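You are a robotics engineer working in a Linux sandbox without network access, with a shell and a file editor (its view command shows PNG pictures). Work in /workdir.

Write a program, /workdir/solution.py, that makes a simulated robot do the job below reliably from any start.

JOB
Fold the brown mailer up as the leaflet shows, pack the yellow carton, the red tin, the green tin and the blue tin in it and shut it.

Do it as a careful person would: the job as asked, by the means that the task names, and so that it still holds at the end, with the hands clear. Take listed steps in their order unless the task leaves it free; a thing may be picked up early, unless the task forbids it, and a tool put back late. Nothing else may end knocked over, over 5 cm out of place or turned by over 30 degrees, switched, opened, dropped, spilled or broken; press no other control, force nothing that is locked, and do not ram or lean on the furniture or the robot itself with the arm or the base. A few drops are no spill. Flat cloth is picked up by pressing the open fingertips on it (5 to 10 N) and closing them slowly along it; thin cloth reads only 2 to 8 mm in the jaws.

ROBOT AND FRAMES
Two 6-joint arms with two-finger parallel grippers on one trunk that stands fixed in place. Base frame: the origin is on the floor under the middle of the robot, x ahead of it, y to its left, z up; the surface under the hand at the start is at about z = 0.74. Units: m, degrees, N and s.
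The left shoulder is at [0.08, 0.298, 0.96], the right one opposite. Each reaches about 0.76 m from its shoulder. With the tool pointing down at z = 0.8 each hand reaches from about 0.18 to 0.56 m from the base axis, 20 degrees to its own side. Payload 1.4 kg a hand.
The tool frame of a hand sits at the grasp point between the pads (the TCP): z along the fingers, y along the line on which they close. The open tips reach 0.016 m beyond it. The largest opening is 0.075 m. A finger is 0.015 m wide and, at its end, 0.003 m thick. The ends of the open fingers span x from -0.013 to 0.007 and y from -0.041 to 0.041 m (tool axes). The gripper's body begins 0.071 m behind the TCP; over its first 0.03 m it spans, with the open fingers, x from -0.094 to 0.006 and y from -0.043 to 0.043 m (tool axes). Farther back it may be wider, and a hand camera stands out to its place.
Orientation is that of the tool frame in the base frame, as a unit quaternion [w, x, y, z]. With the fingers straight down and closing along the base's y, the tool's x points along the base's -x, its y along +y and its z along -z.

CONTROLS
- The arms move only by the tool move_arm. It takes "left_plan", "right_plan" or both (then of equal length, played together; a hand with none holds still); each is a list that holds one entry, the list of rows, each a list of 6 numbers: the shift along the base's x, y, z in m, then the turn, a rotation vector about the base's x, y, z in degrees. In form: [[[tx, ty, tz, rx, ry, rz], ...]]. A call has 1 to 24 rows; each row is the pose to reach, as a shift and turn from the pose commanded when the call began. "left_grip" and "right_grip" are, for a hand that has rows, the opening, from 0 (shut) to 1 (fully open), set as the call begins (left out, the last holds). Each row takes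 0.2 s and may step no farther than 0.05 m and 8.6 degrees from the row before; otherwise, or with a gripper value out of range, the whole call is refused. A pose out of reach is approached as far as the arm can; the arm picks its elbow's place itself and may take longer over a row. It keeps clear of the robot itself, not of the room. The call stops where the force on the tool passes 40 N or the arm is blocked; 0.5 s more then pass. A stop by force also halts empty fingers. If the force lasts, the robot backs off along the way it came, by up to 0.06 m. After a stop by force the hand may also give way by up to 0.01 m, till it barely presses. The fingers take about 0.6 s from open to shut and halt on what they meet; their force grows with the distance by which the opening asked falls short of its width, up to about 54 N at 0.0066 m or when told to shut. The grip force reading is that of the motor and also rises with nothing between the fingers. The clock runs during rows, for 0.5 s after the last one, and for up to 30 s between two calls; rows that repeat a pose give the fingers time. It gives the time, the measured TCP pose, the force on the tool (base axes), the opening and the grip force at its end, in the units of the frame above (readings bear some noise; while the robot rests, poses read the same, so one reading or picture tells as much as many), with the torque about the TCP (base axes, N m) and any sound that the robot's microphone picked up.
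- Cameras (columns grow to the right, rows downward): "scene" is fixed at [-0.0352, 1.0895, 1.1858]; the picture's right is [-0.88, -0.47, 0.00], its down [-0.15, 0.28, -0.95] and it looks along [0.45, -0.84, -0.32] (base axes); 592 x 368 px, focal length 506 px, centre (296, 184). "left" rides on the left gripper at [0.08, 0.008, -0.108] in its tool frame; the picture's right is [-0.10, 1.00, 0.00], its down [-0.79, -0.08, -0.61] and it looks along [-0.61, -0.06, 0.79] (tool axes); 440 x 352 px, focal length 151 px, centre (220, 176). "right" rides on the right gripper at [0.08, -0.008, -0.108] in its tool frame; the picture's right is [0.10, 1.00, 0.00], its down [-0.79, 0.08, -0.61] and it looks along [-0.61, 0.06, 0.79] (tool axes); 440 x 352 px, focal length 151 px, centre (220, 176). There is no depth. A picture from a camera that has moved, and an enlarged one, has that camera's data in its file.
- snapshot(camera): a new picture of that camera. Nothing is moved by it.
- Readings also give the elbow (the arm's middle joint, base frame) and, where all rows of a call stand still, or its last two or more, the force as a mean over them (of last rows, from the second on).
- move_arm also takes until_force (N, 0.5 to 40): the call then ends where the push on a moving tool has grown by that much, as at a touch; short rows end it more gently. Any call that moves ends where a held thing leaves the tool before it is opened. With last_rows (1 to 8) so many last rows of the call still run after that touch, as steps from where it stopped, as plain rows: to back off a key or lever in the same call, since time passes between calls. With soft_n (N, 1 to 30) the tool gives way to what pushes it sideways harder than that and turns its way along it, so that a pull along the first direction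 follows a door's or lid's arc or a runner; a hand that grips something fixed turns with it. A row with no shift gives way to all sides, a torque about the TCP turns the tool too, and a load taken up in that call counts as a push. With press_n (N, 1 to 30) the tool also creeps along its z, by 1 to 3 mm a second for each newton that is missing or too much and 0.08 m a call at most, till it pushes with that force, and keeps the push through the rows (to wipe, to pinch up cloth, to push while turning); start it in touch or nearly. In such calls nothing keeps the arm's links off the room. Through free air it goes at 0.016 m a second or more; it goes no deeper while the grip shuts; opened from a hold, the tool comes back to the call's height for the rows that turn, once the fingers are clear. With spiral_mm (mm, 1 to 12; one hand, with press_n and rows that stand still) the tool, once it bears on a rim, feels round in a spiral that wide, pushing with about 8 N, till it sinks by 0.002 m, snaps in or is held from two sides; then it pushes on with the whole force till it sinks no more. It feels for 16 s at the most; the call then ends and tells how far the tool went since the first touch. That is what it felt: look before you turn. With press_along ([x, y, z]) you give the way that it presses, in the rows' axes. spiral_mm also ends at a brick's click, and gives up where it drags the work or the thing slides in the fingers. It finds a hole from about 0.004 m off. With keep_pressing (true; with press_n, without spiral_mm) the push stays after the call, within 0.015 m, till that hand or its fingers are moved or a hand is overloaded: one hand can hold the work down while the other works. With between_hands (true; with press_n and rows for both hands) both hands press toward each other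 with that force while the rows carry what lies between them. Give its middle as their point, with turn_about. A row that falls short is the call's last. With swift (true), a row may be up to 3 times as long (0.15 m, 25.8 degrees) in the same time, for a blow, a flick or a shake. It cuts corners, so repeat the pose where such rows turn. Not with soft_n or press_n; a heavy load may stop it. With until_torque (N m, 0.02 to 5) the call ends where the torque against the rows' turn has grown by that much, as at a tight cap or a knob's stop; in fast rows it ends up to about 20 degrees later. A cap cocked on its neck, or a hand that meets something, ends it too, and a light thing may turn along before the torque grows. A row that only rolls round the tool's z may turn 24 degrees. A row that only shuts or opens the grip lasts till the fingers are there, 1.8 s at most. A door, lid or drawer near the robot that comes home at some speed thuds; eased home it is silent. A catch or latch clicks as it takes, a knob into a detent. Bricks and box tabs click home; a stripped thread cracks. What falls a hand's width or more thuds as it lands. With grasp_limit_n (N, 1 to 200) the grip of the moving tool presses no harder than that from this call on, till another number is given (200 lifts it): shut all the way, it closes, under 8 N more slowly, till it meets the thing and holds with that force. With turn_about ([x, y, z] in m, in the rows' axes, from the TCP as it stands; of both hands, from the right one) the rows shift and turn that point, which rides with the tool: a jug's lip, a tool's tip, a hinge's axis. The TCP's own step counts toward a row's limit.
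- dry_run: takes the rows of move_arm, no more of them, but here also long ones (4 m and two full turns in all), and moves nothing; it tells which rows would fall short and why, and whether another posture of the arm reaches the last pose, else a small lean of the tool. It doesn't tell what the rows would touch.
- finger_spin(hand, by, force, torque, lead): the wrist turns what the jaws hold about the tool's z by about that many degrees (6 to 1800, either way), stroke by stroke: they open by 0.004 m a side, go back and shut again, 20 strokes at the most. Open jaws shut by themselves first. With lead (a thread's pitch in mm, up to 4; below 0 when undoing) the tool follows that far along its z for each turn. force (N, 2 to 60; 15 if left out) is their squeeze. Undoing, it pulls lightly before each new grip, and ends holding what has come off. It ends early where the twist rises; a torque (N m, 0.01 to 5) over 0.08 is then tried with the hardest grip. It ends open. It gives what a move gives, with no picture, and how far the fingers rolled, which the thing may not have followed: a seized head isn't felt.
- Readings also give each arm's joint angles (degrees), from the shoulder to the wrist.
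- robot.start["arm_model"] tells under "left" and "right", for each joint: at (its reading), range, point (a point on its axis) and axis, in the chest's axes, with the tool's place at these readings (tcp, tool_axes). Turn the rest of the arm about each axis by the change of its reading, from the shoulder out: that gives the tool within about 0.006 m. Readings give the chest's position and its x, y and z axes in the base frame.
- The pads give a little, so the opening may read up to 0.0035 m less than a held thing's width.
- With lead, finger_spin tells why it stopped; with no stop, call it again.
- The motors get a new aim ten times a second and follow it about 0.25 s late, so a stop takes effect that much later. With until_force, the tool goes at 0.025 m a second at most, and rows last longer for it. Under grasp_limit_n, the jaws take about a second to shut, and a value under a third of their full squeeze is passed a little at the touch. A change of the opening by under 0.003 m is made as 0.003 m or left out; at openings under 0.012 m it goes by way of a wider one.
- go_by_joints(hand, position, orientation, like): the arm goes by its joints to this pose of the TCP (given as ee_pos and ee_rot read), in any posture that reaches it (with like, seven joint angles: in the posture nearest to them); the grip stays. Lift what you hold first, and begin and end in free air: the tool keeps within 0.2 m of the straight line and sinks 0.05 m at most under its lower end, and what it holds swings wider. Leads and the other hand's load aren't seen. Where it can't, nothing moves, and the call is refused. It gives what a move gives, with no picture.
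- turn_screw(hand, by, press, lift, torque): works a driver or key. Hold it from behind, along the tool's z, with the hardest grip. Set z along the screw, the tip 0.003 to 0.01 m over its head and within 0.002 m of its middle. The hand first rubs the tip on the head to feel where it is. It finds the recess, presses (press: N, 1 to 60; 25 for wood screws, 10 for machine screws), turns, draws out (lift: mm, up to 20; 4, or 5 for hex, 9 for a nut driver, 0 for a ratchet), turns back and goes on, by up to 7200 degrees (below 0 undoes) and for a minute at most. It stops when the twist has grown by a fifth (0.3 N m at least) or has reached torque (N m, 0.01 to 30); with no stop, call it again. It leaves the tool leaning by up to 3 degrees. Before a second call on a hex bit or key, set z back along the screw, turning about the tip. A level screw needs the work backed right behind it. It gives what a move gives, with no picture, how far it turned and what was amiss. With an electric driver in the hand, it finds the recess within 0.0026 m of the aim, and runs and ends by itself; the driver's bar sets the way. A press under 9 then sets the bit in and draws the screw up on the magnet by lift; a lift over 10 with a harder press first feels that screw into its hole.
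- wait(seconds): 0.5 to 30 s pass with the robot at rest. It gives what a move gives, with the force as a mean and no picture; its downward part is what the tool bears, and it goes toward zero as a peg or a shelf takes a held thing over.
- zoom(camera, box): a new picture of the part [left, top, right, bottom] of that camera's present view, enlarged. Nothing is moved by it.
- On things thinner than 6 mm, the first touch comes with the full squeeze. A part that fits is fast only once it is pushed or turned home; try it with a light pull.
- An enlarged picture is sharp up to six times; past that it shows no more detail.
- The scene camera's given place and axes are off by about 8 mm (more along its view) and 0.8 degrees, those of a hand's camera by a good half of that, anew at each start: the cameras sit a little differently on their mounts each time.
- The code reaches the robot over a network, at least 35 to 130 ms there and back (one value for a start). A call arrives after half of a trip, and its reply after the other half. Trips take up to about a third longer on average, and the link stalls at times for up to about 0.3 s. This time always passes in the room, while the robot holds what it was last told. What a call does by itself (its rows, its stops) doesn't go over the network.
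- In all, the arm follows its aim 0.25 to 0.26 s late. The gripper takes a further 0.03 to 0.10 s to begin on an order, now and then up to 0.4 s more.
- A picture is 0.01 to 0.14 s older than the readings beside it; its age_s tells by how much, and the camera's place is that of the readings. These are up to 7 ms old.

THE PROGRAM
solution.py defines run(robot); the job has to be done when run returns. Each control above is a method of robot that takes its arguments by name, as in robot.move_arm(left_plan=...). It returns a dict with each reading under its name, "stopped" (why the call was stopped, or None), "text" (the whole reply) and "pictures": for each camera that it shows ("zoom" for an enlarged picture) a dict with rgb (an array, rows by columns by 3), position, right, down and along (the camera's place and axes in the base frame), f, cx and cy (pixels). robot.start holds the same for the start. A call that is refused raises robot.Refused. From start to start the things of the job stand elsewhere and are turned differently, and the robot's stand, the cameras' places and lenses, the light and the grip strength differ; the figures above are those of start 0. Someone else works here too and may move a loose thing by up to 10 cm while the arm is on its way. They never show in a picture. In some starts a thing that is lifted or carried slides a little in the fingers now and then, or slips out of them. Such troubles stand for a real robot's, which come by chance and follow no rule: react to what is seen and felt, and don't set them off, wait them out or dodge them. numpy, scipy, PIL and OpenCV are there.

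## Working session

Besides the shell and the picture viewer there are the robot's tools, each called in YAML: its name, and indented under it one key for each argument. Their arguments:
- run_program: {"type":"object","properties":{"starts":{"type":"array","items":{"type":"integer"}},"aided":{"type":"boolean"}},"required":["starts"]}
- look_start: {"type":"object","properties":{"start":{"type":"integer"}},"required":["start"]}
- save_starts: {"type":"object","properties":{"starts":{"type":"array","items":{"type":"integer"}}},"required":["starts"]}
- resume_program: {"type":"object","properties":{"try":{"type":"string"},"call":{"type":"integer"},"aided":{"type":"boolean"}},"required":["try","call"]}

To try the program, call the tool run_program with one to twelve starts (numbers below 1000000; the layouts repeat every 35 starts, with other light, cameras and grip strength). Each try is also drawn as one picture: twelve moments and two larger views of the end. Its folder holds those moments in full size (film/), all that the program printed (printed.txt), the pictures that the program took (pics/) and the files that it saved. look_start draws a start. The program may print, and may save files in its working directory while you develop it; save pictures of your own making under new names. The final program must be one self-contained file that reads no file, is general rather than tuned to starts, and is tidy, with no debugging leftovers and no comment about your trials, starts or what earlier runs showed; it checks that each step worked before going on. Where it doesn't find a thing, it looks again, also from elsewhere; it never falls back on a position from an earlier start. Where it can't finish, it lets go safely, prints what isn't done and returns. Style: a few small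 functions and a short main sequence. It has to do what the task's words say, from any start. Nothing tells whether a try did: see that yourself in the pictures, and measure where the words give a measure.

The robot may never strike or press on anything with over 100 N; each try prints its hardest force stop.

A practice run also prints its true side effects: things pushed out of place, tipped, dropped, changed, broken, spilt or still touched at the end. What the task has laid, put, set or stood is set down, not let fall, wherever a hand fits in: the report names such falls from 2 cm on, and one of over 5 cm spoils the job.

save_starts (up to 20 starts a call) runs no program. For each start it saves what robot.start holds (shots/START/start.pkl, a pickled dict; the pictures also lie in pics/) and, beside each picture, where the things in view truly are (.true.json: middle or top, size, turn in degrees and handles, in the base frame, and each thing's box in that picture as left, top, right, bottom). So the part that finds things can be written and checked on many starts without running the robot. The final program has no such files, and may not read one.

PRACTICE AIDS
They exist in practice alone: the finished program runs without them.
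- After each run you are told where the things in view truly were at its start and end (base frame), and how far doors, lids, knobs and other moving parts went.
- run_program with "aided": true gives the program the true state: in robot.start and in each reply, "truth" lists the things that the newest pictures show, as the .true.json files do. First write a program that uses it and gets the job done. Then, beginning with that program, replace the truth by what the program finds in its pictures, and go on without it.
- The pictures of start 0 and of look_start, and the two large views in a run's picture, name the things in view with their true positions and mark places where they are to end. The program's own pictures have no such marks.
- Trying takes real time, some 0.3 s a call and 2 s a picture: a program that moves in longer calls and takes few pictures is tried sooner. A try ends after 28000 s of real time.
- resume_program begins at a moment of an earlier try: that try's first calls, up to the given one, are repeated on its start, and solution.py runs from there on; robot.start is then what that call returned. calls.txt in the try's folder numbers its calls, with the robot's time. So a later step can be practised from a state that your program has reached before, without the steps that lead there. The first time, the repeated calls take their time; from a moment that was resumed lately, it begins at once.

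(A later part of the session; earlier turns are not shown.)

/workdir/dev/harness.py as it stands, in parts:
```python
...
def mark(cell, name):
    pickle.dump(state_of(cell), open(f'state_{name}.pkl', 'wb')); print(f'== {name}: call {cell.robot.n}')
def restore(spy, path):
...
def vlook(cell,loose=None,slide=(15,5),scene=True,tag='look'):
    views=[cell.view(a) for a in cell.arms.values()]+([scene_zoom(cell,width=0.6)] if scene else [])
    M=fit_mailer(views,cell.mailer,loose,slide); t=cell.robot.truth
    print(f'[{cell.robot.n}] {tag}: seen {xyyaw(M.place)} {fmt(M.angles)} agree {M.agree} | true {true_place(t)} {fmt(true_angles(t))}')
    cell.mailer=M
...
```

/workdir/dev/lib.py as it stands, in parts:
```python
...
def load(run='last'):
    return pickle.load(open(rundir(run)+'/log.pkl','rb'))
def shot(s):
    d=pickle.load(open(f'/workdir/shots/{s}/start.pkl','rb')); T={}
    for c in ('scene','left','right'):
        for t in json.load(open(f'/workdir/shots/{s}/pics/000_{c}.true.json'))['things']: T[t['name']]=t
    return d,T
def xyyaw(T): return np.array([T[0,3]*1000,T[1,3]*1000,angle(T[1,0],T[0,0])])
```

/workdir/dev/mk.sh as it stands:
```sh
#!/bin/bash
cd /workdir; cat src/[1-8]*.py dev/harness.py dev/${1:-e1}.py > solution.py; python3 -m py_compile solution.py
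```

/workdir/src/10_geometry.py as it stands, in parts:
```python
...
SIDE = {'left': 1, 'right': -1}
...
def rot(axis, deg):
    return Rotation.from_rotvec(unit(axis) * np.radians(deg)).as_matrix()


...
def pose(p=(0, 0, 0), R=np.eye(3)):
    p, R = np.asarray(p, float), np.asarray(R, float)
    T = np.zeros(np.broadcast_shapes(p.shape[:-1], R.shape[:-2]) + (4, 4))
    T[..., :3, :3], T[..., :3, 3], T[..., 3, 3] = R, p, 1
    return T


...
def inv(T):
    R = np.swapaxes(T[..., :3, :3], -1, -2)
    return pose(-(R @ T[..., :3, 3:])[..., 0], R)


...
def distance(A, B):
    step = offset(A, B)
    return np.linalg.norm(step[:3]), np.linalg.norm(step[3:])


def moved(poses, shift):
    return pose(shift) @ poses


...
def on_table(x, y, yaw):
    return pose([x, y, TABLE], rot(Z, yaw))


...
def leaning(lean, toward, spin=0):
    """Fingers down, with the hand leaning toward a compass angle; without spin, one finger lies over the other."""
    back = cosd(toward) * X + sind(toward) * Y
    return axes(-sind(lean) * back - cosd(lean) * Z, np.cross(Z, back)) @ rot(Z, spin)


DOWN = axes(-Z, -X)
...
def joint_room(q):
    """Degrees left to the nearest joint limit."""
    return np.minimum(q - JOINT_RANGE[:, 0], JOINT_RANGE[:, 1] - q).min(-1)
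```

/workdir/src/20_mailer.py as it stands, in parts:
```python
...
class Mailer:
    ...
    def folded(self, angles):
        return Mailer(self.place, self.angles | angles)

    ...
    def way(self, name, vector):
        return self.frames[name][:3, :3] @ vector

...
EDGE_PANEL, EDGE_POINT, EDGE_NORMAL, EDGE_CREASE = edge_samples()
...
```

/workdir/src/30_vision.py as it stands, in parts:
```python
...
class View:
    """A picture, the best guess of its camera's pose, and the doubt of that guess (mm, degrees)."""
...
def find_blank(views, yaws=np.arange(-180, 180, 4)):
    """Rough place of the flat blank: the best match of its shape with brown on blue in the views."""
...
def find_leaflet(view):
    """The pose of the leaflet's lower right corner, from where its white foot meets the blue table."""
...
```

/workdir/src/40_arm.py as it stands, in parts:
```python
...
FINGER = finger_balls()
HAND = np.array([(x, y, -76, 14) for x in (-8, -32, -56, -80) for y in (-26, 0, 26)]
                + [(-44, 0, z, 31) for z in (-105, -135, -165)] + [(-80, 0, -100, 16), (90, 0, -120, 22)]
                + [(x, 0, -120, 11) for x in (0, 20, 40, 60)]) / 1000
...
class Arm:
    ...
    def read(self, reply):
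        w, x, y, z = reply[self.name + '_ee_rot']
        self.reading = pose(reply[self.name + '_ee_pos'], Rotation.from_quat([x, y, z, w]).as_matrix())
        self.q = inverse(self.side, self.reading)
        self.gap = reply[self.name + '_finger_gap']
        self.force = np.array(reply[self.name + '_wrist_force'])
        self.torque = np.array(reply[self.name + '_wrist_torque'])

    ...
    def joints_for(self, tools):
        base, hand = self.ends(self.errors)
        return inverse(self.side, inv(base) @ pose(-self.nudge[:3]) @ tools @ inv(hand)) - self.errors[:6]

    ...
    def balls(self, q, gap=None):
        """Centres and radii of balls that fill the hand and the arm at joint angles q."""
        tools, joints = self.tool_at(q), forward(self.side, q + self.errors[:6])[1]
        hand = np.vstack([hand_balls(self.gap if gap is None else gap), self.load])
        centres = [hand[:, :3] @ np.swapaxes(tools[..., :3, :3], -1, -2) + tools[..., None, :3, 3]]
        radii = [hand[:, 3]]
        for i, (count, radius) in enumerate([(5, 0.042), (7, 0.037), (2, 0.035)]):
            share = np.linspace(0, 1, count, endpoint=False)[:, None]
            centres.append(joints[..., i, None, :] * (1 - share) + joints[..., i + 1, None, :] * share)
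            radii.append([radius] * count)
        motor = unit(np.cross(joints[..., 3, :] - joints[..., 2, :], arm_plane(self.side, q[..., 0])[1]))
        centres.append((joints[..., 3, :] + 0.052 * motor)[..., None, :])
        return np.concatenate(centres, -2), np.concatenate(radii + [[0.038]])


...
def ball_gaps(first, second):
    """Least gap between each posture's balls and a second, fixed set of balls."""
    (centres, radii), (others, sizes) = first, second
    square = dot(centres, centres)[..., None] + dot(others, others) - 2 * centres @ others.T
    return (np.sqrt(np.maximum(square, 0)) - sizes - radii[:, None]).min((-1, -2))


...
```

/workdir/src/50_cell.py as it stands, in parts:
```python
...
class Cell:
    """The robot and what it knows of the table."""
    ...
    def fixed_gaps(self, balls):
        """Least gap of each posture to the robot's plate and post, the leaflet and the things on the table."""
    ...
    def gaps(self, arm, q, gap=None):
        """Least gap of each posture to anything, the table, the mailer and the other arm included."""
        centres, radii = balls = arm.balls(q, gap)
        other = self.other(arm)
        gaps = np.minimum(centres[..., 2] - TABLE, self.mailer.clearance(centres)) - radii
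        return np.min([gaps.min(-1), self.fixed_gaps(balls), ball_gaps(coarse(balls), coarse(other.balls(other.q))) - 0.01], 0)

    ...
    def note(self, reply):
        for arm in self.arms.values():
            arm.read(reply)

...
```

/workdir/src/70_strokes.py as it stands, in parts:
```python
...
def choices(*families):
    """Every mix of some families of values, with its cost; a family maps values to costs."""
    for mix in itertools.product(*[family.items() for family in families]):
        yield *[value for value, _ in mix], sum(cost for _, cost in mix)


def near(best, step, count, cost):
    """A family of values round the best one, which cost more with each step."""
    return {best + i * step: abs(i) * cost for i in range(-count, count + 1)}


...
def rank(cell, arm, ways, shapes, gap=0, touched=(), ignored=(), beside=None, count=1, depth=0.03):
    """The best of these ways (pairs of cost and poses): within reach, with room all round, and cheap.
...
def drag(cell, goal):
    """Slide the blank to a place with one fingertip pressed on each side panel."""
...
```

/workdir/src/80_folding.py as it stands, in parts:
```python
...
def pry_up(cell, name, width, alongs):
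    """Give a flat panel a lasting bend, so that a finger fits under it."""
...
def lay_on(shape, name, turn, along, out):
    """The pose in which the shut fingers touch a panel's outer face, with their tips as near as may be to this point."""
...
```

```bash
cd /workdir; cat dev/harness.py dev/e7.py dev/e8.py dev/lib.py dev/sheet.py dev/tr.py; echo ------; cat dev/e1.py dev/e2.py dev/e3.py
```

```text
import pickle, time, traceback, os
np.set_printoptions(precision=1, suppress=True, linewidth=200)
LOG = []
TRUE_NAMES = {'front wall': 'front', 'back wall': 'back', 'lid': 'lid'}
for _s in SIDE:
    TRUE_NAMES.update({_s + ' front ear': _s + ' front ear', _s + ' back ear': _s + ' back ear', _s + ' lid wing': _s + ' wing',
                       _s + ' outer wall': _s + ' outer', _s + ' wall top': _s + ' top', _s + ' inner wall': _s + ' inner'})
def short(n): return ''.join(w[0] for w in n.split()).upper() if ' ' in n else n
def true_angles(truth):
    return {TRUE_NAMES.get(t['name'][13:], 'tuck'): t['now'] for t in truth or [] if 'now' in t}
def xyyaw(T): return np.array([T[0, 3] * 1000, T[1, 3] * 1000, angle(T[1, 0], T[0, 0])])
def fmt(a, least=1.5): return ' '.join(f'{short(k)}={v:.0f}' for k, v in a.items() if abs(v) > least)
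class Spy:
    def __init__(self, robot):
        self._r, self.start, self.Refused, self.n, self.cell, self.truth = robot, robot.start, robot.Refused, 0, None, None
    def __getattr__(self, name):
        def call(**kw):
            r = getattr(self._r, name)(**kw); self.n += 1
            if r.get('pictures'): self.truth = r.get('truth')
            c = self.cell
            for line in r['text'].split('\n'):
                if any(w in line for w in ('click', 'thud', 'crack', 'sound', 'heard')): print('   SOUND', self.n, line)
            e = dict(n=self.n, name=name, kw=kw, r=dict(r))
            if c is not None and r.get('pictures') and c.mailer is not None:
                e['tools'] = {h: a.tool for h, a in c.arms.items()}; e['cams'] = {h: a.camera for h, a in c.arms.items()}; e['cams']['scene'] = c.scene.camera
                e['mailer'] = (c.mailer.place, dict(c.mailer.angles)); e['q'] = {h: a.q for h, a in c.arms.items()}
            LOG.append(e)
            return r
        return call
def state_of(cell):
    return dict(arms={h: dict(a.__dict__) for h, a in cell.arms.items()}, n=cell.robot.n, mailer=(cell.mailer.place, cell.mailer.angles),
                scene=dict(cell.scene.__dict__), items={k: dict(v.__dict__) for k, v in cell.items.items()},
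                rest={k: v for k, v in cell.__dict__.items() if k not in ('robot', 'arms', 'scene', 'mailer', 'items', 'sightings')})
def mark(cell, name):
    pickle.dump(state_of(cell), open(f'state_{name}.pkl', 'wb')); print(f'== {name}: call {cell.robot.n}')
def restore(spy, path):
    s = pickle.load(open(path, 'rb')); cell = Cell.__new__(Cell); cell.__dict__.update(s['rest']); cell.robot = spy; spy.n = s['n']
    def make(cls, d):
        o = cls.__new__(cls); o.__dict__.update(d); return o
    cell.arms = {h: make(Arm, d) for h, d in s['arms'].items()}; cell.scene = make(View, s['scene']); cell.mailer = Mailer(*s['mailer'])
    cell.items = {k: make(Item, d) for k, d in s['items'].items()}; spy.cell = cell
    for a in cell.arms.values():
        if not hasattr(a,'goal'): a.slacken()
    return cell
def scene_zoom(cell, p=None, width=0.42):
    s = cell.scene; p = cell.mailer.place[:3, 3] + [0, 0, 0.04] if p is None else p
    u, v = s.project(p); w = s.f * width / apply(inv(s.camera), p)[2] / 2; h = w * 368 / 592
    u = np.clip(u, w, 592 - w); v = np.clip(v, h, 368 - h)
    return View(cell.robot.zoom(camera='scene', box=[int(u - w), int(v - h), int(u + w), int(v + h)])['pictures']['zoom'], s.camera, (0.3, 0.03))
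def true_place(truth):
    m = [t for t in truth or [] if t['name'] == 'brown mailer']
    return (np.array([m[0]['centre'][0] * 1000, m[0]['centre'][1] * 1000, (m[0]['yaw'] + 270) % 360 - 180, m[0]['centre'][2] * 1000, m[0]['tilt']])) if m else None
def peek(cell, tag, p=None, width=0.42):
    v = scene_zoom(cell, p, width); t = cell.robot.truth
    print(f'[{cell.robot.n}] {tag}: {true_place(t)} {fmt(true_angles(t))}')
    return v
def run(robot):
    spy = Spy(robot)
    try:
        experiment(spy)
    except Exception:
        print(traceback.format_exc(limit=-3))
    finally:
        pickle.dump(LOG, open('log.pkl', 'wb'))
def pick(cell, arm, paths, gap=0):
    """paths: dict name -> list of tool poses; choose by room."""
    best=None
    other=cell.other(arm)
    for k,p in paths.items():
        q=arm.joints_for(np.array(p)); b=arm.balls(q,gap)
        s=min(joint_room(q).min()/400, cell.fixed_gaps(b).min(), ball_gaps(coarse(b),coarse(other.balls(other.q))).min(),0.04)
        if best is None or s>best[0]+1e-4: best=(s,k,p)
    print('   pick',arm.name,best[1],f'{best[0]*1000:.0f}')
    return best[2]
def at(p,R,tip=TIP): return pose(np.asarray(p)-R@tip,R)
def up(T,d): return pose([0,0,d])@T
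def patched(spy):
    cell = restore(spy,'/workdir/runs/008_start14/state_cal.pkl')
    for a in cell.arms.values(): a.eye=pose([0.0026,0,-0.0029])@a.eye
    return cell
def true_mailer(cell):
    p=true_place(cell.robot.truth)
    return p
def tang(cell,name,c=None,w=0.2):
    scene_zoom(cell,c,w); return true_angles(cell.robot.truth).get(name)
def resync(cell,bias=np.array([-4,-1,-0.5])):
    p=true_place(cell.robot.truth)[:3]+bias; cell.mailer=Mailer(on_table(p[0]/1000,p[1]/1000,p[2]),cell.mailer.angles)
def sync(cell,p=None):
    scene_zoom(cell,p); cell.mailer=cell.mailer.folded(true_angles(cell.robot.truth)); resync(cell)
def pinch_pose(shape,name,along,radius,slant,sign):
    out,axis=shape.way(name,PANELS[name].out),shape.way(name,PANELS[name].axis)
    z=-out*cosd(slant)+axis*sind(slant); y=sign*shape.way(name,Z)
    R=np.stack([np.cross(y,z),y,z],-1)
    return pose(shape.point(name,along,radius)-R@TIP,R)
def true_items(cell):
    v=cell.robot.snapshot(camera='scene')
    for t in v['truth']:
        if t['name'] in GOODS: cell.items[t['name']]=Item(t['name'],on_table(t['centre'][0]-0.004,t['centre'][1]-0.001,t['yaw']))
def spots(us,vs,c=100): return {(u,v):abs(u-us[0])*c+abs(v-vs[0])*c for u in us for v in vs}
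def vlook(cell,loose=None,slide=(15,5),scene=True,tag='look'):
    views=[cell.view(a) for a in cell.arms.values()]+([scene_zoom(cell,width=0.6)] if scene else [])
    M=fit_mailer(views,cell.mailer,loose,slide); t=cell.robot.truth
    print(f'[{cell.robot.n}] {tag}: seen {xyyaw(M.place)} {fmt(M.angles)} agree {M.agree} | true {true_place(t)} {fmt(true_angles(t))}')
    cell.mailer=M
def tsync(cell):
    cell.mailer=cell.mailer.folded(true_angles(cell.robot.truth))
def tips(cell,arm):
    T=inv(cell.mailer.place)@arm.tool
    return np.array([apply(T,TIP+s*arm.gap/2*Y)*1000 for s in (1,-1)]).ravel()
def experiment(spy):
    cell = restore(spy,'/workdir/runs/032_start14/state_front.pkl')
    arm=cell.arms['right']
    s,h=with_hold(cell,lid_lift_ways(cell,arm),spots((0.0,-0.015),(0.03,0.06)),'lid'); print(s.score,h.score)
    cell.park(arm); hold_down(cell,h); print(h.arm.force,tips(cell,h.arm)); vlook(cell,{'front':5},scene=False)
    s=best(lid_lift_ways(cell,arm),'lid')
    sweep(cell,s,3,5,0.5)
    cell.follow(arm,s.tools[[5,4]]); let_go(cell,arm,-0.08*arm.tool[:3,2]); peek(cell,'released')
    let_go(cell,h.arm,-0.05*h.arm.tool[:3,2])
    cell.mailer=cell.mailer.folded({'back':42,'right wing':25})
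    vlook(cell,{'back':10,'lid':5,'right wing':10,'front':5})
    mark(cell,'lifted')
    s,h=with_hold(cell,back_wall_ways(cell,arm),spots((-0.02,-0.03,-0.04),(0.04,0.06,0.08)),'back')
    print(s.score,h.score,h.tools[0][:3,2],apply(inv(cell.mailer.place),apply(h.tools[0],TIP))*1000)
    hold_down(cell,h); print(h.arm.force,tips(cell,h.arm))
    sweep(cell,s,2,10,way=-s.tools[0][:3,2])
    cell.follow(arm,s.tools[-2:-5:-1]); let_go(cell,arm,-0.08*arm.tool[:3,2]); peek(cell,'released')
    cell.mailer=cell.mailer.folded({'back':75})
    let_go(cell,cell.arms['left'],-0.05*cell.arms['left'].tool[:3,2])
    vlook(cell,{'back':10,'lid':5,'right wing':10,'front':5})
    mark(cell,'back')
    arm=cell.arms['left']
    s,h=with_hold(cell,front_wall_ways(cell,arm),spots((0.02,0.0),(0,-0.04,-0.08)),'front')
    print(s.score,h.score,s.tools[0][:3,2],h.tools[0][:3,2],apply(inv(cell.mailer.place),apply(h.tools[0],TIP))*1000)
    cell.park(arm); hold_down(cell,h); print(h.arm.force,tips(cell,h.arm)); peek(cell,'held'); mark(cell,'held')
    sweep(cell,s,2,20)
    cell.follow(arm,s.tools[-2:-6:-1]); let_go(cell,arm,-0.06*arm.tool[:3,2]); peek(cell,'released')
    cell.mailer=cell.mailer.folded({'front':72})
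    let_go(cell,h.arm,-0.08*h.arm.tool[:3,2])
    vlook(cell,{'back':5,'lid':5,'right wing':5,'front':10})
    mark(cell,'front')
def experiment(spy):
    t0=time.time()
    cell=Cell(spy); spy.cell=cell
    views=[cell.scene]+[View(spy.start['pictures'][h]) for h in SIDE]
    cell.mailer,share=find_blank(views); cell.leaflet=find_leaflet(cell.scene)
    calibrate(cell)
    vlook(cell)
    mark(cell,'cal'); print('real',time.time()-t0, time.time()%1000)
import glob,pickle,json,sys,os
for f in sorted(glob.glob('/workdir/src/*.py')): exec(open(f).read())
from PIL import Image
np.set_printoptions(precision=2,suppress=True,linewidth=200)
def rundir(run):
    return sorted(glob.glob('/workdir/runs/*'))[-1] if run=='last' else glob.glob('/workdir/runs/'+run+'*')[0]
def load(run='last'):
    return pickle.load(open(rundir(run)+'/log.pkl','rb'))
def shot(s):
    d=pickle.load(open(f'/workdir/shots/{s}/start.pkl','rb')); T={}
    for c in ('scene','left','right'):
        for t in json.load(open(f'/workdir/shots/{s}/pics/000_{c}.true.json'))['things']: T[t['name']]=t
    return d,T
def xyyaw(T): return np.array([T[0,3]*1000,T[1,3]*1000,angle(T[1,0],T[0,0])])
import sys,glob,os
from PIL import Image,ImageDraw
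def sheet(files,cols=3,w=592,out='/tmp/a.png'):
    ims=[Image.open(f).convert('RGB') for f in files]
    ims=[i.resize((w,int(i.height*w/i.width)),Image.LANCZOS) for i in ims]
    rows=[ims[i:i+cols] for i in range(0,len(ims),cols)]
    W=Image.new('RGB',(w*cols,sum(max(i.height for i in r) for r in rows)))
    y=0;k=0;d=ImageDraw.Draw(W)
    for r in rows:
        for j,i in enumerate(r):
            W.paste(i,(j*w,y)); d.text((j*w+3,y+3),os.path.basename(files[k])[:-4],fill=(255,255,0)); k+=1
        y+=max(i.height for i in r)
    W.save(out); print(W.size,len(files))
if __name__=='__main__':
    run=sorted(glob.glob('/workdir/runs/*'))[-1] if sys.argv[1]=='last' else glob.glob('/workdir/runs/'+sys.argv[1]+'*')[0]
    fs=[f for f in sorted(glob.glob(run+'/pics/*.png'),key=lambda f:int(os.path.basename(f).split('_')[0])) if not os.path.basename(f).startswith('000')]
    sl=slice(*[int(p) if p else None for p in sys.argv[2].split(':')]) if len(sys.argv)>2 else slice(None)
    sheet(fs[sl],int(sys.argv[3]) if len(sys.argv)>3 else 3,int(sys.argv[4]) if len(sys.argv)>4 else 592)
# trace tip positions: tr.py run state arm n0 n1
exec(open('/workdir/dev/lib.py').read())
exec(open('/workdir/dev/harness.py').read())
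class S: pass
run,st,h,n0,n1=sys.argv[1:6]
cell=restore(S(),glob.glob(f'/workdir/runs/{st.split("/")[0]}*')[0]+f'/state_{st.split("/")[1]}.pkl'); a=cell.arms[h]
for e in load(run):
    if int(n0)<=e['n']<=int(n1) and e['name']=='move_arm':
        a.read(e['r']); T=inv(cell.mailer.place)@a.tool
        print(e['n'],[k for k in e['kw']],len(list(e['kw'].values())[0][0]),'tip',tips(cell,a)[:6 if a.gap>0.002 else 3],'z',T[:3,2]*10,'F',cell.mailer.place[:3,:3].T@a.force,e['r']['stopped'] and 'STOP')
------
def experiment(spy):
    cell = spy.cell = Cell(spy)
    cell.mailer = find_blank([View(spy.start['pictures'][c]) for c in ('left', 'right', 'scene')])[0]
    t=time.time()
    calibrate(cell)
    print(time.time()-t, xyyaw(cell.mailer.place), true_place(spy.start['truth']))
    mark(cell,'cal')
    M=cell.mailer.place
    for arm in list(cell.arms.values())[::-1]:
        cell.park(cell.other(arm))
        for R in (DOWN, rot(Y,-30)@DOWN, rot(Y,20)@DOWN, rot(X,-30*arm.side)@DOWN):
            p=apply(M,[-0.0,0.06*arm.side,CARD])
            T=pose(p-R@TIP,R)
            cell.travel(arm,pose([0,0,0.03])@T,0,exact=True)
            v=cell.view(arm,doubt=(3,0.3)); F=fit_mailer([v],cell.mailer,slide=(.01,.01),reaches=(8,6,4,3,3))
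            d=(v.camera@inv(arm.eye)-arm.tool)[:3,3]*1000
            why=cell.follow(arm,[pose([0,0,-0.012])@T],until_force=5,pace=0.003)
            v=cell.view(arm,doubt=(3,0.3)); F=fit_mailer([v],cell.mailer,slide=(.01,.01),reaches=(8,6,4,3,3)); T1=v.camera@inv(arm.eye)
            print(arm.name,'look',d,'tip model',(apply(arm.tool,TIP)-p)*1000,'seen',(apply(T1,TIP)-p)*1000,F.agree,arm.force,why and why[:20])
            cell.follow(arm,[pose([0,0,0.03])@T],pace=0.02)
def lift_pose(R, shape, name, along, width, s, preload=0.002):
    """The pad of the rear open finger behind a panel: the edge on the pad s from the tip, or the tip on the face."""
    n=shape.way(name,-Z); out=shape.way(name,PANELS[name].out); axis=shape.way(name,PANELS[name].axis)
    edge=shape.point(name,along,width,-CARD/2)
    z=R[:,:,2]; down=unit(z-axis*(z@axis)[:,None])
    inward=np.cross(axis,down)*-1
    w=-np.sign(dot(R[:,:,1],inward))
    tip=np.einsum('nij,nj->ni',R,TIP+w[:,None]*Y*FULL_GAP/2)
    way=np.where((down@n>0)[:,None],down,-out)
    return pose(edge+way*s+inward*preload*(down@n>0.3)[:,None]-tip,R)
def arc_ways(cell, arm, name, hinge, a0, a1, width, alongs, keep):
    M=cell.mailer; shapes=[M.folded({hinge:a}) for a in np.linspace(a0,a1,11)]
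    R=ORIENTATIONS[keep]; ways=[]
    s=np.clip(M.point(name,0,width,-CARD/2)[2]-TABLE-0.004,0.004,0.014)
    for along in alongs:
        steps=[lift_pose(R,sh,name,along,width,s) for sh in shapes]
        back=unit(M.way(name,PANELS[name].out-Z)*[1,1,0]) if a0<90 else M.way(name,-Z)
        steps=[moved(steps[0],0.009*back)]+steps
        ways.append(np.stack(steps,1))
    ways=np.concatenate(ways)
    return rank(cell,arm,ways,[M]+shapes,FULL_GAP,np.tile(np.abs(R[:,:,2]@M.way(name,PANELS[name].axis))*8,len(alongs)),[name],count=4)
def sync(cell,p=None):
    scene_zoom(cell,p); cell.mailer=cell.mailer.folded(true_angles(cell.robot.truth)); resync(cell)
def experiment(spy):
    cell = restore(spy,'/workdir/runs/022_start14/state_pried.pkl')
    L,Rr=cell.arms['left'],cell.arms['right']
    for a1 in (60,90,120,150,172):
        a0=cell.mailer.angles['front']
        u=cell.mailer.place[:3,0]
        keep=(ORIENTATIONS[:,:,2]@u>0.1)&(ORIENTATIONS[:,2,2]<-0.7)&(np.abs(ORIENTATIONS[:,:,0]@u)<0.25)
        t=time.time()
        strokes=[s for arm in cell.arms.values() for s in arc_ways(cell,arm,'front','front',a0,a1,0.0646,[-0.07,-0.04,0.04,0.07],keep)]
        print(len(strokes))
        s,h=with_hold(cell,strokes,[(u,v) for u in ((0,) if a1<130 else (0.03,)) for v in (-0.08,-0.04,0,0.04,0.08)],'x')
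        print(time.time()-t,s.arm.name,s.score,h.score,s.tools[0][:3,:3].T[1:].ravel(),h.tools[0][:3,2])
        cell.park(s.arm); hold_down(cell,h)
        cell.travel(s.arm,s.tools[0],FULL_GAP,exact=True); f0=s.arm.force
        why=cell.follow(s.arm,s.tools[1:],pace=0.006,rest=2); print(why,f0,s.arm.force)
        peek(cell,f'pushed {a1}')
        cell.follow(s.arm,list(s.tools[::-1][1:-1:2])+[s.tools[0]],pace=0.008); peek(cell,'back'); sync(cell)
        let_go(cell,h.arm); let_go(cell,s.arm,0.06); cell.park(s.arm); peek(cell,'free'); sync(cell)
        mark(cell,f'f{a1}')
def trial(cell,arm,name,width,along,lean,back,sq,F,rolls,a=-1.2):
        mailer=cell.mailer; M=mailer.place
        out, axis = mailer.way(name, PANELS[name].out), mailer.way(name, PANELS[name].axis)
        point=mailer.point(name, along, -back, CARD / 2)
        def Ps(sign):
            level = rot(out, lean) @ axes(-Z, np.cross(sign * out, -Z)); tip=TIP - sign * (FULL_GAP / 2 + 0.002) * Y
            return lambda a: turn_about(point,axis,a)@touch(level,point,Z,tip)
        sign=max((1,-1),key=lambda s:joint_room(arm.joints_for(np.array([Ps(s)(0),Ps(s)(rolls[-1])]))).min()); P=Ps(sign)
        print(name,joint_room(arm.joints_for(np.array([P(r) for r in rolls]))))
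        cell.travel(arm,up(P(a),0.012),FULL_GAP,exact=True)
        d=press_down(cell,arm,P(a),F)
        h=mailer.point(name,0,0); 
        def st():
            tips=[apply(arm.tool,TIP+s*sign*(arm.gap/2)*Y)-h for s in (1,-1)]
            return f'out {tips[0]@out*1000:.1f},{tips[0][2]*1000:.1f} ({angle(tips[0][2],tips[0]@out):.1f}) in {tips[1]@out*1000:.1f},{tips[1][2]*1000:.1f} F {arm.force} lev {arm.torque@axis/arm.force[2]*1000:.0f} gap {arm.gap*1000:.1f} g {cell.reply[arm.name+"_gripper_force"]:.0f}'
        cell.follow(arm,[up(P(a),-d)],grip=0.05,rest=4,grasp_limit_n=sq); print(st())
        for r in rolls:
            why=cell.follow(arm,[up(P(r),-d)],pace=0.006); print(r,'->',tang(cell,name,point,0.25),st(),why)
            if arm.gap<0.052: break
        cell.follow(arm,[up(P(r-14),-d)],pace=0.006); print('back',tang(cell,name,point,0.25))
        cell.follow(arm,[up(P(r-14),-d)],grip=FULL_GAP,rest=2)
        cell.follow(arm,[up(P(r-14),0.08)],pace=0.03); x=tang(cell,name,point,0.25); print('rest',x)
        cell.mailer=cell.mailer.folded({name:x or 0})
        v=cell.view(arm); cell.mailer=fit_mailer([v],cell.mailer,slide=(3,1),reaches=(8,6,4,3,3))
def experiment(spy):
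    cell = restore(spy,'/workdir/runs/012_start14/state_held.pkl')
    L,Rr=cell.arms['left'],cell.arms['right']
    cell.follow(L,[up(L.tool,0.05)],pace=0.02); cell.park(L)
    R=[6,12,18,24,30,36,40]
    trial(cell,Rr,'front',0.0646,0.03,-20,0.007,9,20,R)
    trial(cell,Rr,'right inner',0.0633,0.0,0,0.008,9,20,R[:-2])
    cell.park(Rr)
    trial(cell,L,'left inner',0.0633,0.0,-20,0.008,14,26,R[:-2])
```

```bash
cd /workdir; ls runs; ls runs/036_start14 runs/036_start14/film; head -60 runs/036_start14/printed.txt; cat runs/037*start7/printed.txt | head -30
```

```text
002_start3
003_start3
004_start3
005_start5
006_start3
006_start5
007_start4
008_start14
009_start14
010_start14
011_start14
012_start14
013_start14
014_start14
015_start14
016_start14
017_start14
018_start14
019_start14
020_start14
021_start14
022_start14
023_start14
024_start14
025_start14
026_start14
027_start14
028_start14
029_start14
030_start14
031_start14
032_start14
033_start14
034_start14
035_start14
036_start14
037_start17
037_start2
037_start7
037_start8
runs/036_start14:
calls.txt
film
film.png
log.pkl
pics
printed.txt
solution.py
state_back.pkl
state_front.pkl
state_held.pkl
state_lifted.pkl

runs/036_start14/film:
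00_349s.png
01_370s.png
02_370s.png
03_391s.png
04_413s.png
05_436s.png
06_436s.png
07_464s.png
08_489s.png
09_526s.png
10_526s.png
11_532s.png
12.0 8.577108822902268
[-7.   2.3 27.6] [-11.6  32.4  -3.7 -11.6  32.4  -3.7]
[199] look: seen [387.8 -57.  -35.6] front=11 RW=13 agree 337 | true [393. -58. -36. 741.   0.] front=11
   [ 3.2 -3.3 -6.2] [ 0.  -0.4  0.1 -0.6 -1.2  0.9] [-5.7  1.5 27.9] None
[205] step: [397. -58. -34. 741.   0.] RW=50 front=11 lid=4 back=12
   [ 4.7 -5.1 -6.4] [ 0.1 -0.4  0.3 -0.7 -1.3  1. ] [-5.1  2.3 27.3] None
[207] step: [400. -59. -32. 741.   0.] RW=44 front=11 back=36 lid=6
   [ 4.3 -3.5 -2.7] [ 0.2 -0.3  0.3 -0.8 -2.1  0.9] [-4.5  2.1 26.1] None
[209] step: [401. -59. -32. 741.   0.] RW=29 front=11 back=68 lid=7
   [ 4.1 -4.3 -0.4] [ 0.4 -0.1  0.3 -0.4 -0.7  0.7] [-4.5  2.7 27. ] None
[211] step: [401. -59. -32. 741.   0.] RW=26 back=99 front=11 lid=7
[214] end: [401. -59. -32. 741.   0.] RW=26 back=99 front=11 lid=6
[217] released: [401. -59. -32. 741.   0.] RW=25 front=11 back=50
[221] look: seen [396.6 -60.1 -32.3] front=8 back=50 lid=2 RW=22 agree 397 | true [401. -58. -32. 741.   0.] RW=25 front=11 back=50
== lifted: call 221
12.0 -1.0706231092944538 [ 0.3 -0.6 -0.8] [-40.  40.   7.]
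[-4.   7.8 26. ] [-47.2  38.6   0.3 -47.2  38.6   0.3]
   [ 8.  -3.9 -4.1] [ 0.1 -0.6  0.8 -0.5 -0.6  0.5] [-2.6  5.9 21.9] None
[236] step: [403. -62. -32. 741.   0.] RW=25 front=11 back=56
   [ 7.  -2.8 -3.7] [ 0.2 -0.4  0.2  0.5 -0.6  0.2] [-1.6  6.3 22.5] None
[238] step: [403. -62. -32. 741.   0.] RW=25 front=11 back=76
   [ 6.5 -3.7 -3. ] [ 0.1 -0.4  0.4  0.4 -0.3 -0.2] [-2.5  6.  21.8] None
[240] step: [403. -63. -32. 741.   0.] RW=25 front=11 back=95
   [ 6.3 -3.8 -4.2] [ 0.2 -0.2  0.5  0.2 -0.1  0. ] [-2.6  5.9 22.5] None
[242] step: [403. -63. -32. 741.   0.] RW=25 front=11 lid=2 back=114
   [ 2.9 -2.5  0.2] [ 0.2 -0.1  0.   0.8  0.3 -0.1] [-2.8  5.6 22.2] None
[244] step: [403. -63. -32. 741.   0.] RW=25 front=11 lid=2 back=134
[247] end: [403. -63. -32. 741.   0.] RW=25 front=11 lid=2 back=133
[250] released: [403. -63. -32. 741.   0.] RW=25 front=11 back=75
[254] look: seen [397.8 -63.6 -32.5] front=9 back=71 lid=7 RW=21 agree 585 | true [403. -62. -32. 741.   0.] RW=25 front=11 back=74
== back: call 254
-0.6833712830302119 8.693051797594611 [ 0.4 -0.5 -0.8] [ 0.1  0.2 -1. ] [20.   0.   4.9]
[ 0.2 -0.7 24.2] [15.8 -8.8  0.8 15.8 -8.8  0.8]
[266] held: [403. -62. -32. 741.   0.] back=74 front=11 RW=25
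== held: call 266
   [-11.5   9.    9.4] [-0.1  0.3 -0.7 -1.1 -0.2 -0.3] [-0.1 -0.9 23.7] None
[275] step: [403. -62. -32. 741.   0.] back=74 front=9
   [-6.4  3.9 -4.7] [ 0.1 -0.2 -0.5 -4.5  0.5 -0.7] [-0.7 -1.1 23.4] None
[277] step: [404. -63. -33. 741.   0.] back=74 front=10
   [-6.5  4.3 -3.8] [ 0.1 -0.1 -0.5 -4.5 -0.5 -1.2] [ 1.  -0.8 22.7] None
[279] step: [409. -66. -35. 741.   0.] back=72 front=34
   [-6.8  6.3 -1.8] [ 0.1 -0.  -0.5 -4.5 -1.2 -1.3] [ 0.6  0.  22.9] None
[281] step: [411. -67. -36. 741.   0.] back=72 front=43
   [-5.6  6.   0.3] [ 0.   0.1 -0.7 -4.1 -2.1 -1.9] [ 0.7 -0.8 23.2] None
[283] step: [411. -67. -36. 741.   0.] back=71 front=66
   [-5.5  5.8  0.8] [-0.   0.4 -0.7 -4.2 -1.5 -1.6] [ 0.5 -1.6 22.1] None
[285] step: [411. -67. -36. 741.   0.] back=71 front=84
   [-6.5  5.2  2.9] [ 0.1  0.3 -0.3 -2.6 -0.4 -0.6] [ 0.4  0.  23.3] None
[287] step: [411. -67. -36. 741.   0.] back=71 front=110
   [-4.7  5.5  4.8] [-0.   0.3 -0.4 -1.4  0.2 -0.4] [ 0.6  0.1 23.1] None
[289] step: [411. -67. -36. 741.   0.] back=71 front=124
[292] end: [412. -67. -37. 741.   0.] back=71 front=124
[295] released: [412. -67. -37. 741.   0.] back=71 front=74
[299] look: seen [407.3 -68.9 -36.7] front=75 back=69 lid=6 RW=21 agree 503 | true [412. -67. -37. 741.   0.] back=71 front=73 RW=25
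== front: call 299
Traceback (most recent call last):
  File "solution.py", line 1340, in experiment
    calibrate(cell)
    ~~~~~~~~~^^^^^^
  File "solution.py", line 885, in calibrate
    for q in calibration_postures(cell, arm, 9):
             ~~~~~~~~~~~~~~~~~~~~^^^^^^^^^^^^^^
  File "solution.py", line 803, in calibration_postures
    chosen = [joints[np.linalg.norm(joints - arm.q, axis=1).argmin()]]
                     ~~~~~~~~~~~~~~~~~~~~~~~~~~~~~~~~~~~~~~~~~~~~~^^
ValueError: attempt to get argmin of an empty sequence
```

View /workdir/start0/pics/000_scene.png

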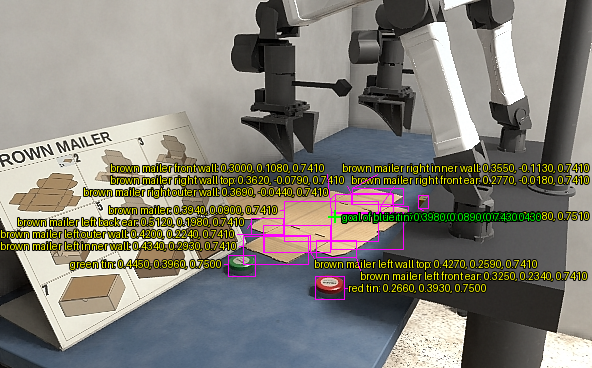

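```bash
cd /workdir; cat > /tmp/c.py <<'E'
exec(open('/workdir/dev/lib.py').read())
class R: pass
for s in (7,8,17,2,14):
    d,T=shot(s); r=R(); r.start=d
    cell=Cell(r)
    views=[View(d['pictures'][h]) for h in ('scene','left','right')]
    cell.mailer,share=find_blank(views); cell.leaflet=find_leaflet(cell.scene)
    print(s,xyyaw(cell.mailer.place),share,T['brown mailer']['centre'],T['brown mailer']['yaw']+90,xyyaw(cell.leaflet))
    arm=cell.arms['left']
    draw = cell.random.uniform
    tools = np.array([cell.mailer.place @ pose([draw(-0.08, 0.15), draw(-0.08, 0.18) * arm.side, draw(0.1, 0.19)],
                                               rot(Y, draw(-30, 25)) @ rot(X, draw(-45, 15) * arm.side)
                                               @ rot(Z, draw(-100, 100)) @ DOWN) for _ in range(1500)])
    joints = arm.joints_for(tools)
    local = inv(tools @ arm.eye) @ cell.mailer.place @ np.c_[EDGE_POINT[~EDGE_CREASE], np.ones((~EDGE_CREASE).sum())].T
    seen = ((np.abs(local[:, 0]) < 1.3 * local[:, 2]) & (local[:, 1] > -local[:, 2]) & (local[:, 1] < 0)).mean(1)
    print((joint_room(joints) > 8).sum(),(seen>0.4).sum())
    joints = joints[(joint_room(joints) > 8) & (joints[:, 2] > 40) & (seen > 0.4)][:200]
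    print(len(joints),np.percentile(cell.gaps(arm,joints),[0,50,100]),np.percentile(cell.fixed_gaps(arm.balls(joints)),[0,50,100]))
E
python3 /tmp/c.py
```

```text
7 [285. -65. -32.] 1.3830819775558418 [0.283, -0.076, 0.741] -32.0 [482.79  88.66  -6.  ]
940 965
200 [-0.04  0.04  0.04] [-0.02  0.04  0.04]
8 [325.  15. -16.] 1.9308540055841925 [0.336, 0.009, 0.741] -15.0 [460.18 213.02  -4.  ]
1106 965
200 [-0.06  0.04  0.04] [-0.04  0.04  0.04]
17 [ 335. -135.   12.] 1.874998210194731 [0.324, -0.134, 0.741] 8.0 [607.42  62.63   2.  ]
733 967
200 [-0.02  0.04  0.04] [-0.02  0.04  0.04]
2 [320. -40.  -8.] 1.7376289778422107 [0.309, -0.028, 0.741] -8.0 [577.21 168.66   6.  ]
1029 964
200 [-0.05  0.04  0.04] [-0.02  0.04  0.04]
14 [380.  45.   0.] 2.1126000053694156 [0.372, 0.043, 0.741] -2.0 [609.82 258.02   4.  ]
1074 963
200 [-0.07  0.04  0.04] [0.   0.04 0.04]
```

```bash
cd /workdir; python3 - <<'E'
import re
p='src/40_arm.py'; s=open(p).read()
s=s.replace("""        for i, (count, radius) in enumerate([(5, 0.042), (7, 0.037), (2, 0.035)]):
            share = np.linspace(0, 1, count, endpoint=False)[:, None]
""","""        for i, (count, radius) in enumerate([(4, 0.042), (7, 0.037), (2, 0.035)]):
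            share = np.linspace(0 if i else 0.3, 1, count, endpoint=False)[:, None]
""")
open(p,'w').write(s)
E
cat >> src/80_folding.py <<'E'


def ear_ways(cell, arm, end):
    """Ways to push an ear round its crease with the shut fingertips, low down and from the side."""
    mailer, name, sign = cell.mailer, f'{arm.name} {end} ear', -1 if end == 'front' else 1
    rest = mailer.angles[name]
    bends = [rest, rest, *np.linspace(rest + 20, 140, 6)]
    shapes, ways = [mailer.folded({name: bend}) for bend in bends], []
    for lean, first, last, spin, cost in choices(near(45, 10, 1, 1), near(55, 15, 1, 1), near(105, 15, 1, 1), near(0, 30, 6, 0)):
        turns = [leaning(lean, arm.side * (90 - sign * (90 - toward)), spin + arm.side * sign * (first - toward) * 0.7)
                 for toward in np.interp(bends, (0, 140), (first, last))]
        path = [lay_on(shape, name, turn, -sign * 0.008, 0.04) for shape, turn in zip(shapes, turns)]
        ways.append((cost, [moved(path[0], mailer.way(name, -0.008 * Z))] + path[1:]))
    return rank(cell, arm, ways, shapes, touched=[name], count=3, depth=0.04)
E
cat > dev/e9.py <<'E'
def experiment(spy):
    cell = restore(spy,'/workdir/runs/036_start14/state_front.pkl')
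    goal=on_table(0.38,-0.08,8)
    for i in range(3):
        if np.max(np.divide(distance(cell.mailer.place,goal),(0.015,4)))<1: break
        drag(cell,goal); vlook(cell,{'back':5,'front':5,'lid':3},slide=(20,8))
    mark(cell,'pose2')
    for side in SIDE:
        pry_up(cell,side+' inner',0.0633,near(0,0.02,2,1))
        cell.mailer=cell.mailer.folded({side+' inner':12,side+' top':8})
        vlook(cell,{'back':3,'front':3,side+' inner':8,side+' top':8})
    mark(cell,'pried')
E
dev/mk.sh e9
```

```text
(no output)
```

resume_program:
  try: "036_start14"
  call: 299
  aided: true

```text
start 14: the program ran to its end; ended at 543 s after 4 calls; force stops 0; side effects: none; picture: runs/038_start14/film.png
truly, at the start (base frame, m): brown mailer middle [0.372, 0.043, 0.741], turned -92.0 degrees; yellow carton middle [0.529, -0.175, 0.751], turned -54.0 degrees; brown mailer inside top [0.376, 0.043, 0.743], turned -92.0 degrees; red tin middle [0.313, 0.359, 0.75], turned 120.0 degrees; green tin middle [0.526, 0.245, 0.75], turned -123.0 degrees; blue tin middle [0.27, -0.25, 0.75], turned -76.0 degrees; brown mailer right front ear middle [0.272, -0.082, 0.741], turned to -0.0 degrees (shut 90.0, open 0.0); brown mailer right outer wall middle [0.367, -0.093, 0.741], turned to 0.0 degrees (shut 90.0, open 0.0); brown mailer front wall middle [0.276, 0.047, 0.741], turned to 0.0 degrees (shut 90.0, open 0.0); brown mailer right wall top middle [0.365, -0.129, 0.741], turned to 0.0 degrees (shut 90.0, open 0.0); brown mailer right inner wall middle [0.364, -0.164, 0.741], turned to 0.0 degrees (shut 90.0, open 0.0); brown mailer left front ear middle [0.282, 0.175, 0.741], turned to -0.0 degrees (shut 90.0, open 0.0); brown mailer left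 outer wall middle [0.378, 0.179, 0.741], turned to 0.0 degrees (shut 90.0, open 0.0); brown mailer left wall top middle [0.379, 0.215, 0.741], turned to 0.0 degrees (shut 90.0, open 0.0); brown mailer right back ear middle [0.462, -0.089, 0.741], turned to 0.0 degrees (shut 90.0, open 0.0); brown mailer left inner wall middle [0.381, 0.25, 0.741], turned to 0.0 degrees (shut 90.0, open 0.0)
truly, at the end (base frame, m): brown mailer middle [0.412, -0.067, 0.741], turned -127.0 degrees; yellow carton middle [0.427, -0.598, 0.751], turned 0.0 degrees; brown mailer inside top [0.415, -0.07, 0.743], turned -127.0 degrees; red tin middle [0.313, 0.359, 0.75], turned 120.0 degrees; green tin middle [0.422, 0.448, 0.75], turned 90.0 degrees; blue tin middle [0.305, -0.603, 0.75], turned 32.0 degrees; brown mailer left wall top middle [0.514, 0.071, 0.742], turned to 0.4 degrees (shut 90.0, open 0.0); brown mailer left front ear middle [0.43, 0.08, 0.771], turned to 0.0 degrees (shut 90.0, open 0.0); brown mailer left outer wall middle [0.493, 0.042, 0.742], turned to 0.1 degrees (shut 90.0, open 0.0); brown mailer left inner wall middle [0.535, 0.099, 0.742], turned to -0.0 degrees (shut 90.0, open 0.0); brown mailer back wall middle [0.471, -0.112, 0.772], turned to 71.4 degrees (shut 90.0, open 0.0); brown mailer lid middle [0.495, -0.129, 0.862], turned to 0.4 degrees (shut 90.0, open 0.0); brown mailer left back ear middle [0.548, -0.008, 0.771], turned to -0.3 degrees (shut 90.0, open 0.0); brown mailer front wall middle [0.353, -0.024, 0.772], turned to 73.4 degrees (shut 90.0, open 0.0); brown mailer right lid wing middle [0.42, -0.215, 0.867], turned to 24.9 degrees (shut 90.0, open 0.0); brown mailer right back ear middle [0.394, -0.215, 0.771], turned to -0.3 degrees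 (shut 90.0, open 0.0)
truly, parts that move: brown mailer right front ear turns from 90 (shut) to 0 (open) degrees: -0 at the start, -0 to -0 on the way, 0 at the end; brown mailer right outer wall turns from 90 (shut) to 0 (open) degrees: 0 at the start, 0 to 0.3 on the way, 0.3 at the end; brown mailer front wall turns from 90 (shut) to 0 (open) degrees: 0 at the start, 0 to 124.3 on the way, 73.4 at the end; brown mailer right wall top turns from 90 (shut) to 0 (open) degrees: 0 at the start, 0 to 0.4 on the way, 0.3 at the end; brown mailer right inner wall turns from 90 (shut) to 0 (open) degrees: 0 at the start, 0 to 0 on the way, 0 at the end; brown mailer left front ear turns from 90 (shut) to 0 (open) degrees: -0 at the start, -0 to -0 on the way, 0 at the end; brown mailer left outer wall turns from 90 (shut) to 0 (open) degrees: 0 at the start, 0 to 0.2 on the way, 0.1 at the end; brown mailer left wall top turns from 90 (shut) to 0 (open) degrees: 0 at the start, 0 to 0.5 on the way, 0.4 at the end
stopped: ['left hand out of reach, approached as far as the arm can: row 6 (row 6: the arm would meet the other arm; short by 0.024 m and 6.0 degrees)']
stopped: ['left hand out of reach, approached as far as the arm can: row 1 (row 1: the arm would meet the other arm; short by 0.023 m and 7.0 degrees)']
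stopped: ['left hand out of reach, approached as far as the arm can: row 1 (row 1: the arm would meet the other arm; short by 0.024 m and 7.0 degrees)']
Traceback (most recent call last):
  File "solution.py", line 1037, in drag
    approach(cell, arm, stroke.tools[0])
    ~~~~~~~~^^^^^^^^^^^^^^^^^^^^^^^^^^^^
  File "solution.py", line 999, in approach
    cell.travel(arm, moved(tool, 0.03 * way), grip)
    ~~~~~~~~~~~^^^^^^^^^^^^^^^^^^^^^^^^^^^^^^^^^^^^
  File "solution.py", line 750, in travel
    raise Failed(f'the {arm.name} hand finds no free way')
<run_path>.Failed: the left hand finds no free way
```

```bash
cd /workdir; cat > /tmp/c.py <<'E'
exec(open('/workdir/dev/lib.py').read())
exec(open('/workdir/dev/harness.py').read())
class S: pass
cell=restore(S(),'/workdir/runs/036_start14/state_front.pkl')
L,R=cell.arms.values()
print(L.q,R.q,ball_gaps(L.balls(L.q[None]),R.balls(R.q)))
for e in load('038'):
    if e['name']=='move_arm':
        cell.note(e['r']); a,b=L.balls(L.q),R.balls(R.q)
        d=np.linalg.norm(a[0][:,None]-b[0],axis=2)-a[1][:,None]-b[1]; i,j=np.unravel_index(d.argmin(),d.shape)
        print(e['n'],L.q,R.q,d.min()*1000,i,j,len(a[1]),a[0][i],b[0][j])
        print(e['r']['text'][:400])
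print(len(FINGER),len(HAND))
E
python3 /tmp/c.py; grep -l "would meet" runs/*/printed.txt
```

```text
[  38.2    3.3  150.8  -12.    78.9 -101.7] [ 32.   30.1  99.2  36.5  86.  -26.8] [0.1]
300 [ 22.6  60.   61.5  73.   96.1 -58.7] [ 32.   30.2  99.1  36.6  86.  -26.8] 116.34262167365969 126 128 129 [0.5 0.1 1. ] [ 0.4 -0.1  1. ]
t: 539.1
left_ee_pos: [0.4576, 0.1938, 0.7928]
left_ee_rot: [-0.136, 0.651, 0.747, 0.011]
left_wrist_force: [-8.4, 3.8, 1.1]
left_wrist_torque: [0.03, -0.07, 0.03]
left_finger_gap: 0.0
left_gripper_force: 42.7
left_joint angles: [22.7, 60.1, 0.0, 61.4, 73.1, 96.1, -58.7]
left_elbow: [0.29, 0.2038, 1.0922]
right_ee_pos: [0.405, -0.0943, 0.8361]
right_ee_rot: [0.122, -0.491, 0.862, 0.04]
right_wrist
301 [ 32.7  61.2  56.   66.1  91.4 -80.9] [ 32.   30.2  99.1  36.6  86.  -26.9] 27.815784924868076 109 46 129 [0.5 0.  0.9] [ 0.4 -0.   0.9]
t: 540.9
left_ee_pos: [0.4857, 0.0828, 0.7896]
left_ee_rot: [-0.032, 0.837, 0.547, -0.001]
left_wrist_force: [-6.5, 4.6, 0.2]
left_wrist_torque: [0.04, -0.01, 0.01]
left_finger_gap: 0.0
left_gripper_force: 42.3
left_joint angles: [32.7, 61.1, 0.0, 56.3, 65.9, 91.4, -80.8]
left_elbow: [0.271, 0.164, 1.088]
left hand out of reach, approached as far as the arm can: row 6 (row 6: the arm would meet th
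302 [ 32.7  61.1  56.3  65.9  91.3 -80.9] [ 32.   30.2  99.1  36.6  86.  -26.9] 27.867199103570027 109 46 129 [0.5 0.  0.9] [ 0.4 -0.   0.9]
t: 541.7
left_ee_pos: [0.4857, 0.0828, 0.7896]
left_ee_rot: [-0.031, 0.837, 0.547, -0.001]
left_wrist_force: [-6.1, 3.1, 1.7]
left_wrist_torque: [0.06, 0.0, 0.02]
left_finger_gap: 0.0
left_gripper_force: 42.9
left_joint angles: [32.7, 61.1, 0.0, 56.3, 65.9, 91.4, -80.8]
left_elbow: [0.271, 0.164, 1.088]
left hand out of reach, approached as far as the arm can: row 1 (row 1: the arm would meet the 
303 [ 32.7  61.1  56.3  65.9  91.3 -80.9] [ 32.   30.1  99.   36.6  86.  -26.9] 27.89157720538416 109 46 129 [0.5 0.  0.9] [ 0.4 -0.   0.9]
t: 542.5
left_ee_pos: [0.4857, 0.0828, 0.7896]
left_ee_rot: [-0.031, 0.837, 0.547, -0.001]
left_wrist_force: [-6.3, 3.9, 0.4]
left_wrist_torque: [-0.01, 0.03, 0.05]
left_finger_gap: 0.0
left_gripper_force: 42.0
left_joint angles: [32.7, 61.1, 0.0, 56.3, 65.9, 91.4, -80.8]
left_elbow: [0.271, 0.164, 1.088]
left hand out of reach, approached as far as the arm can: row 1 (row 1: the arm would meet th
47 21
runs/006_start5/printed.txt
runs/010_start14/printed.txt
runs/011_start14/printed.txt
runs/023_start14/printed.txt
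runs/038_start14/printed.txt
```

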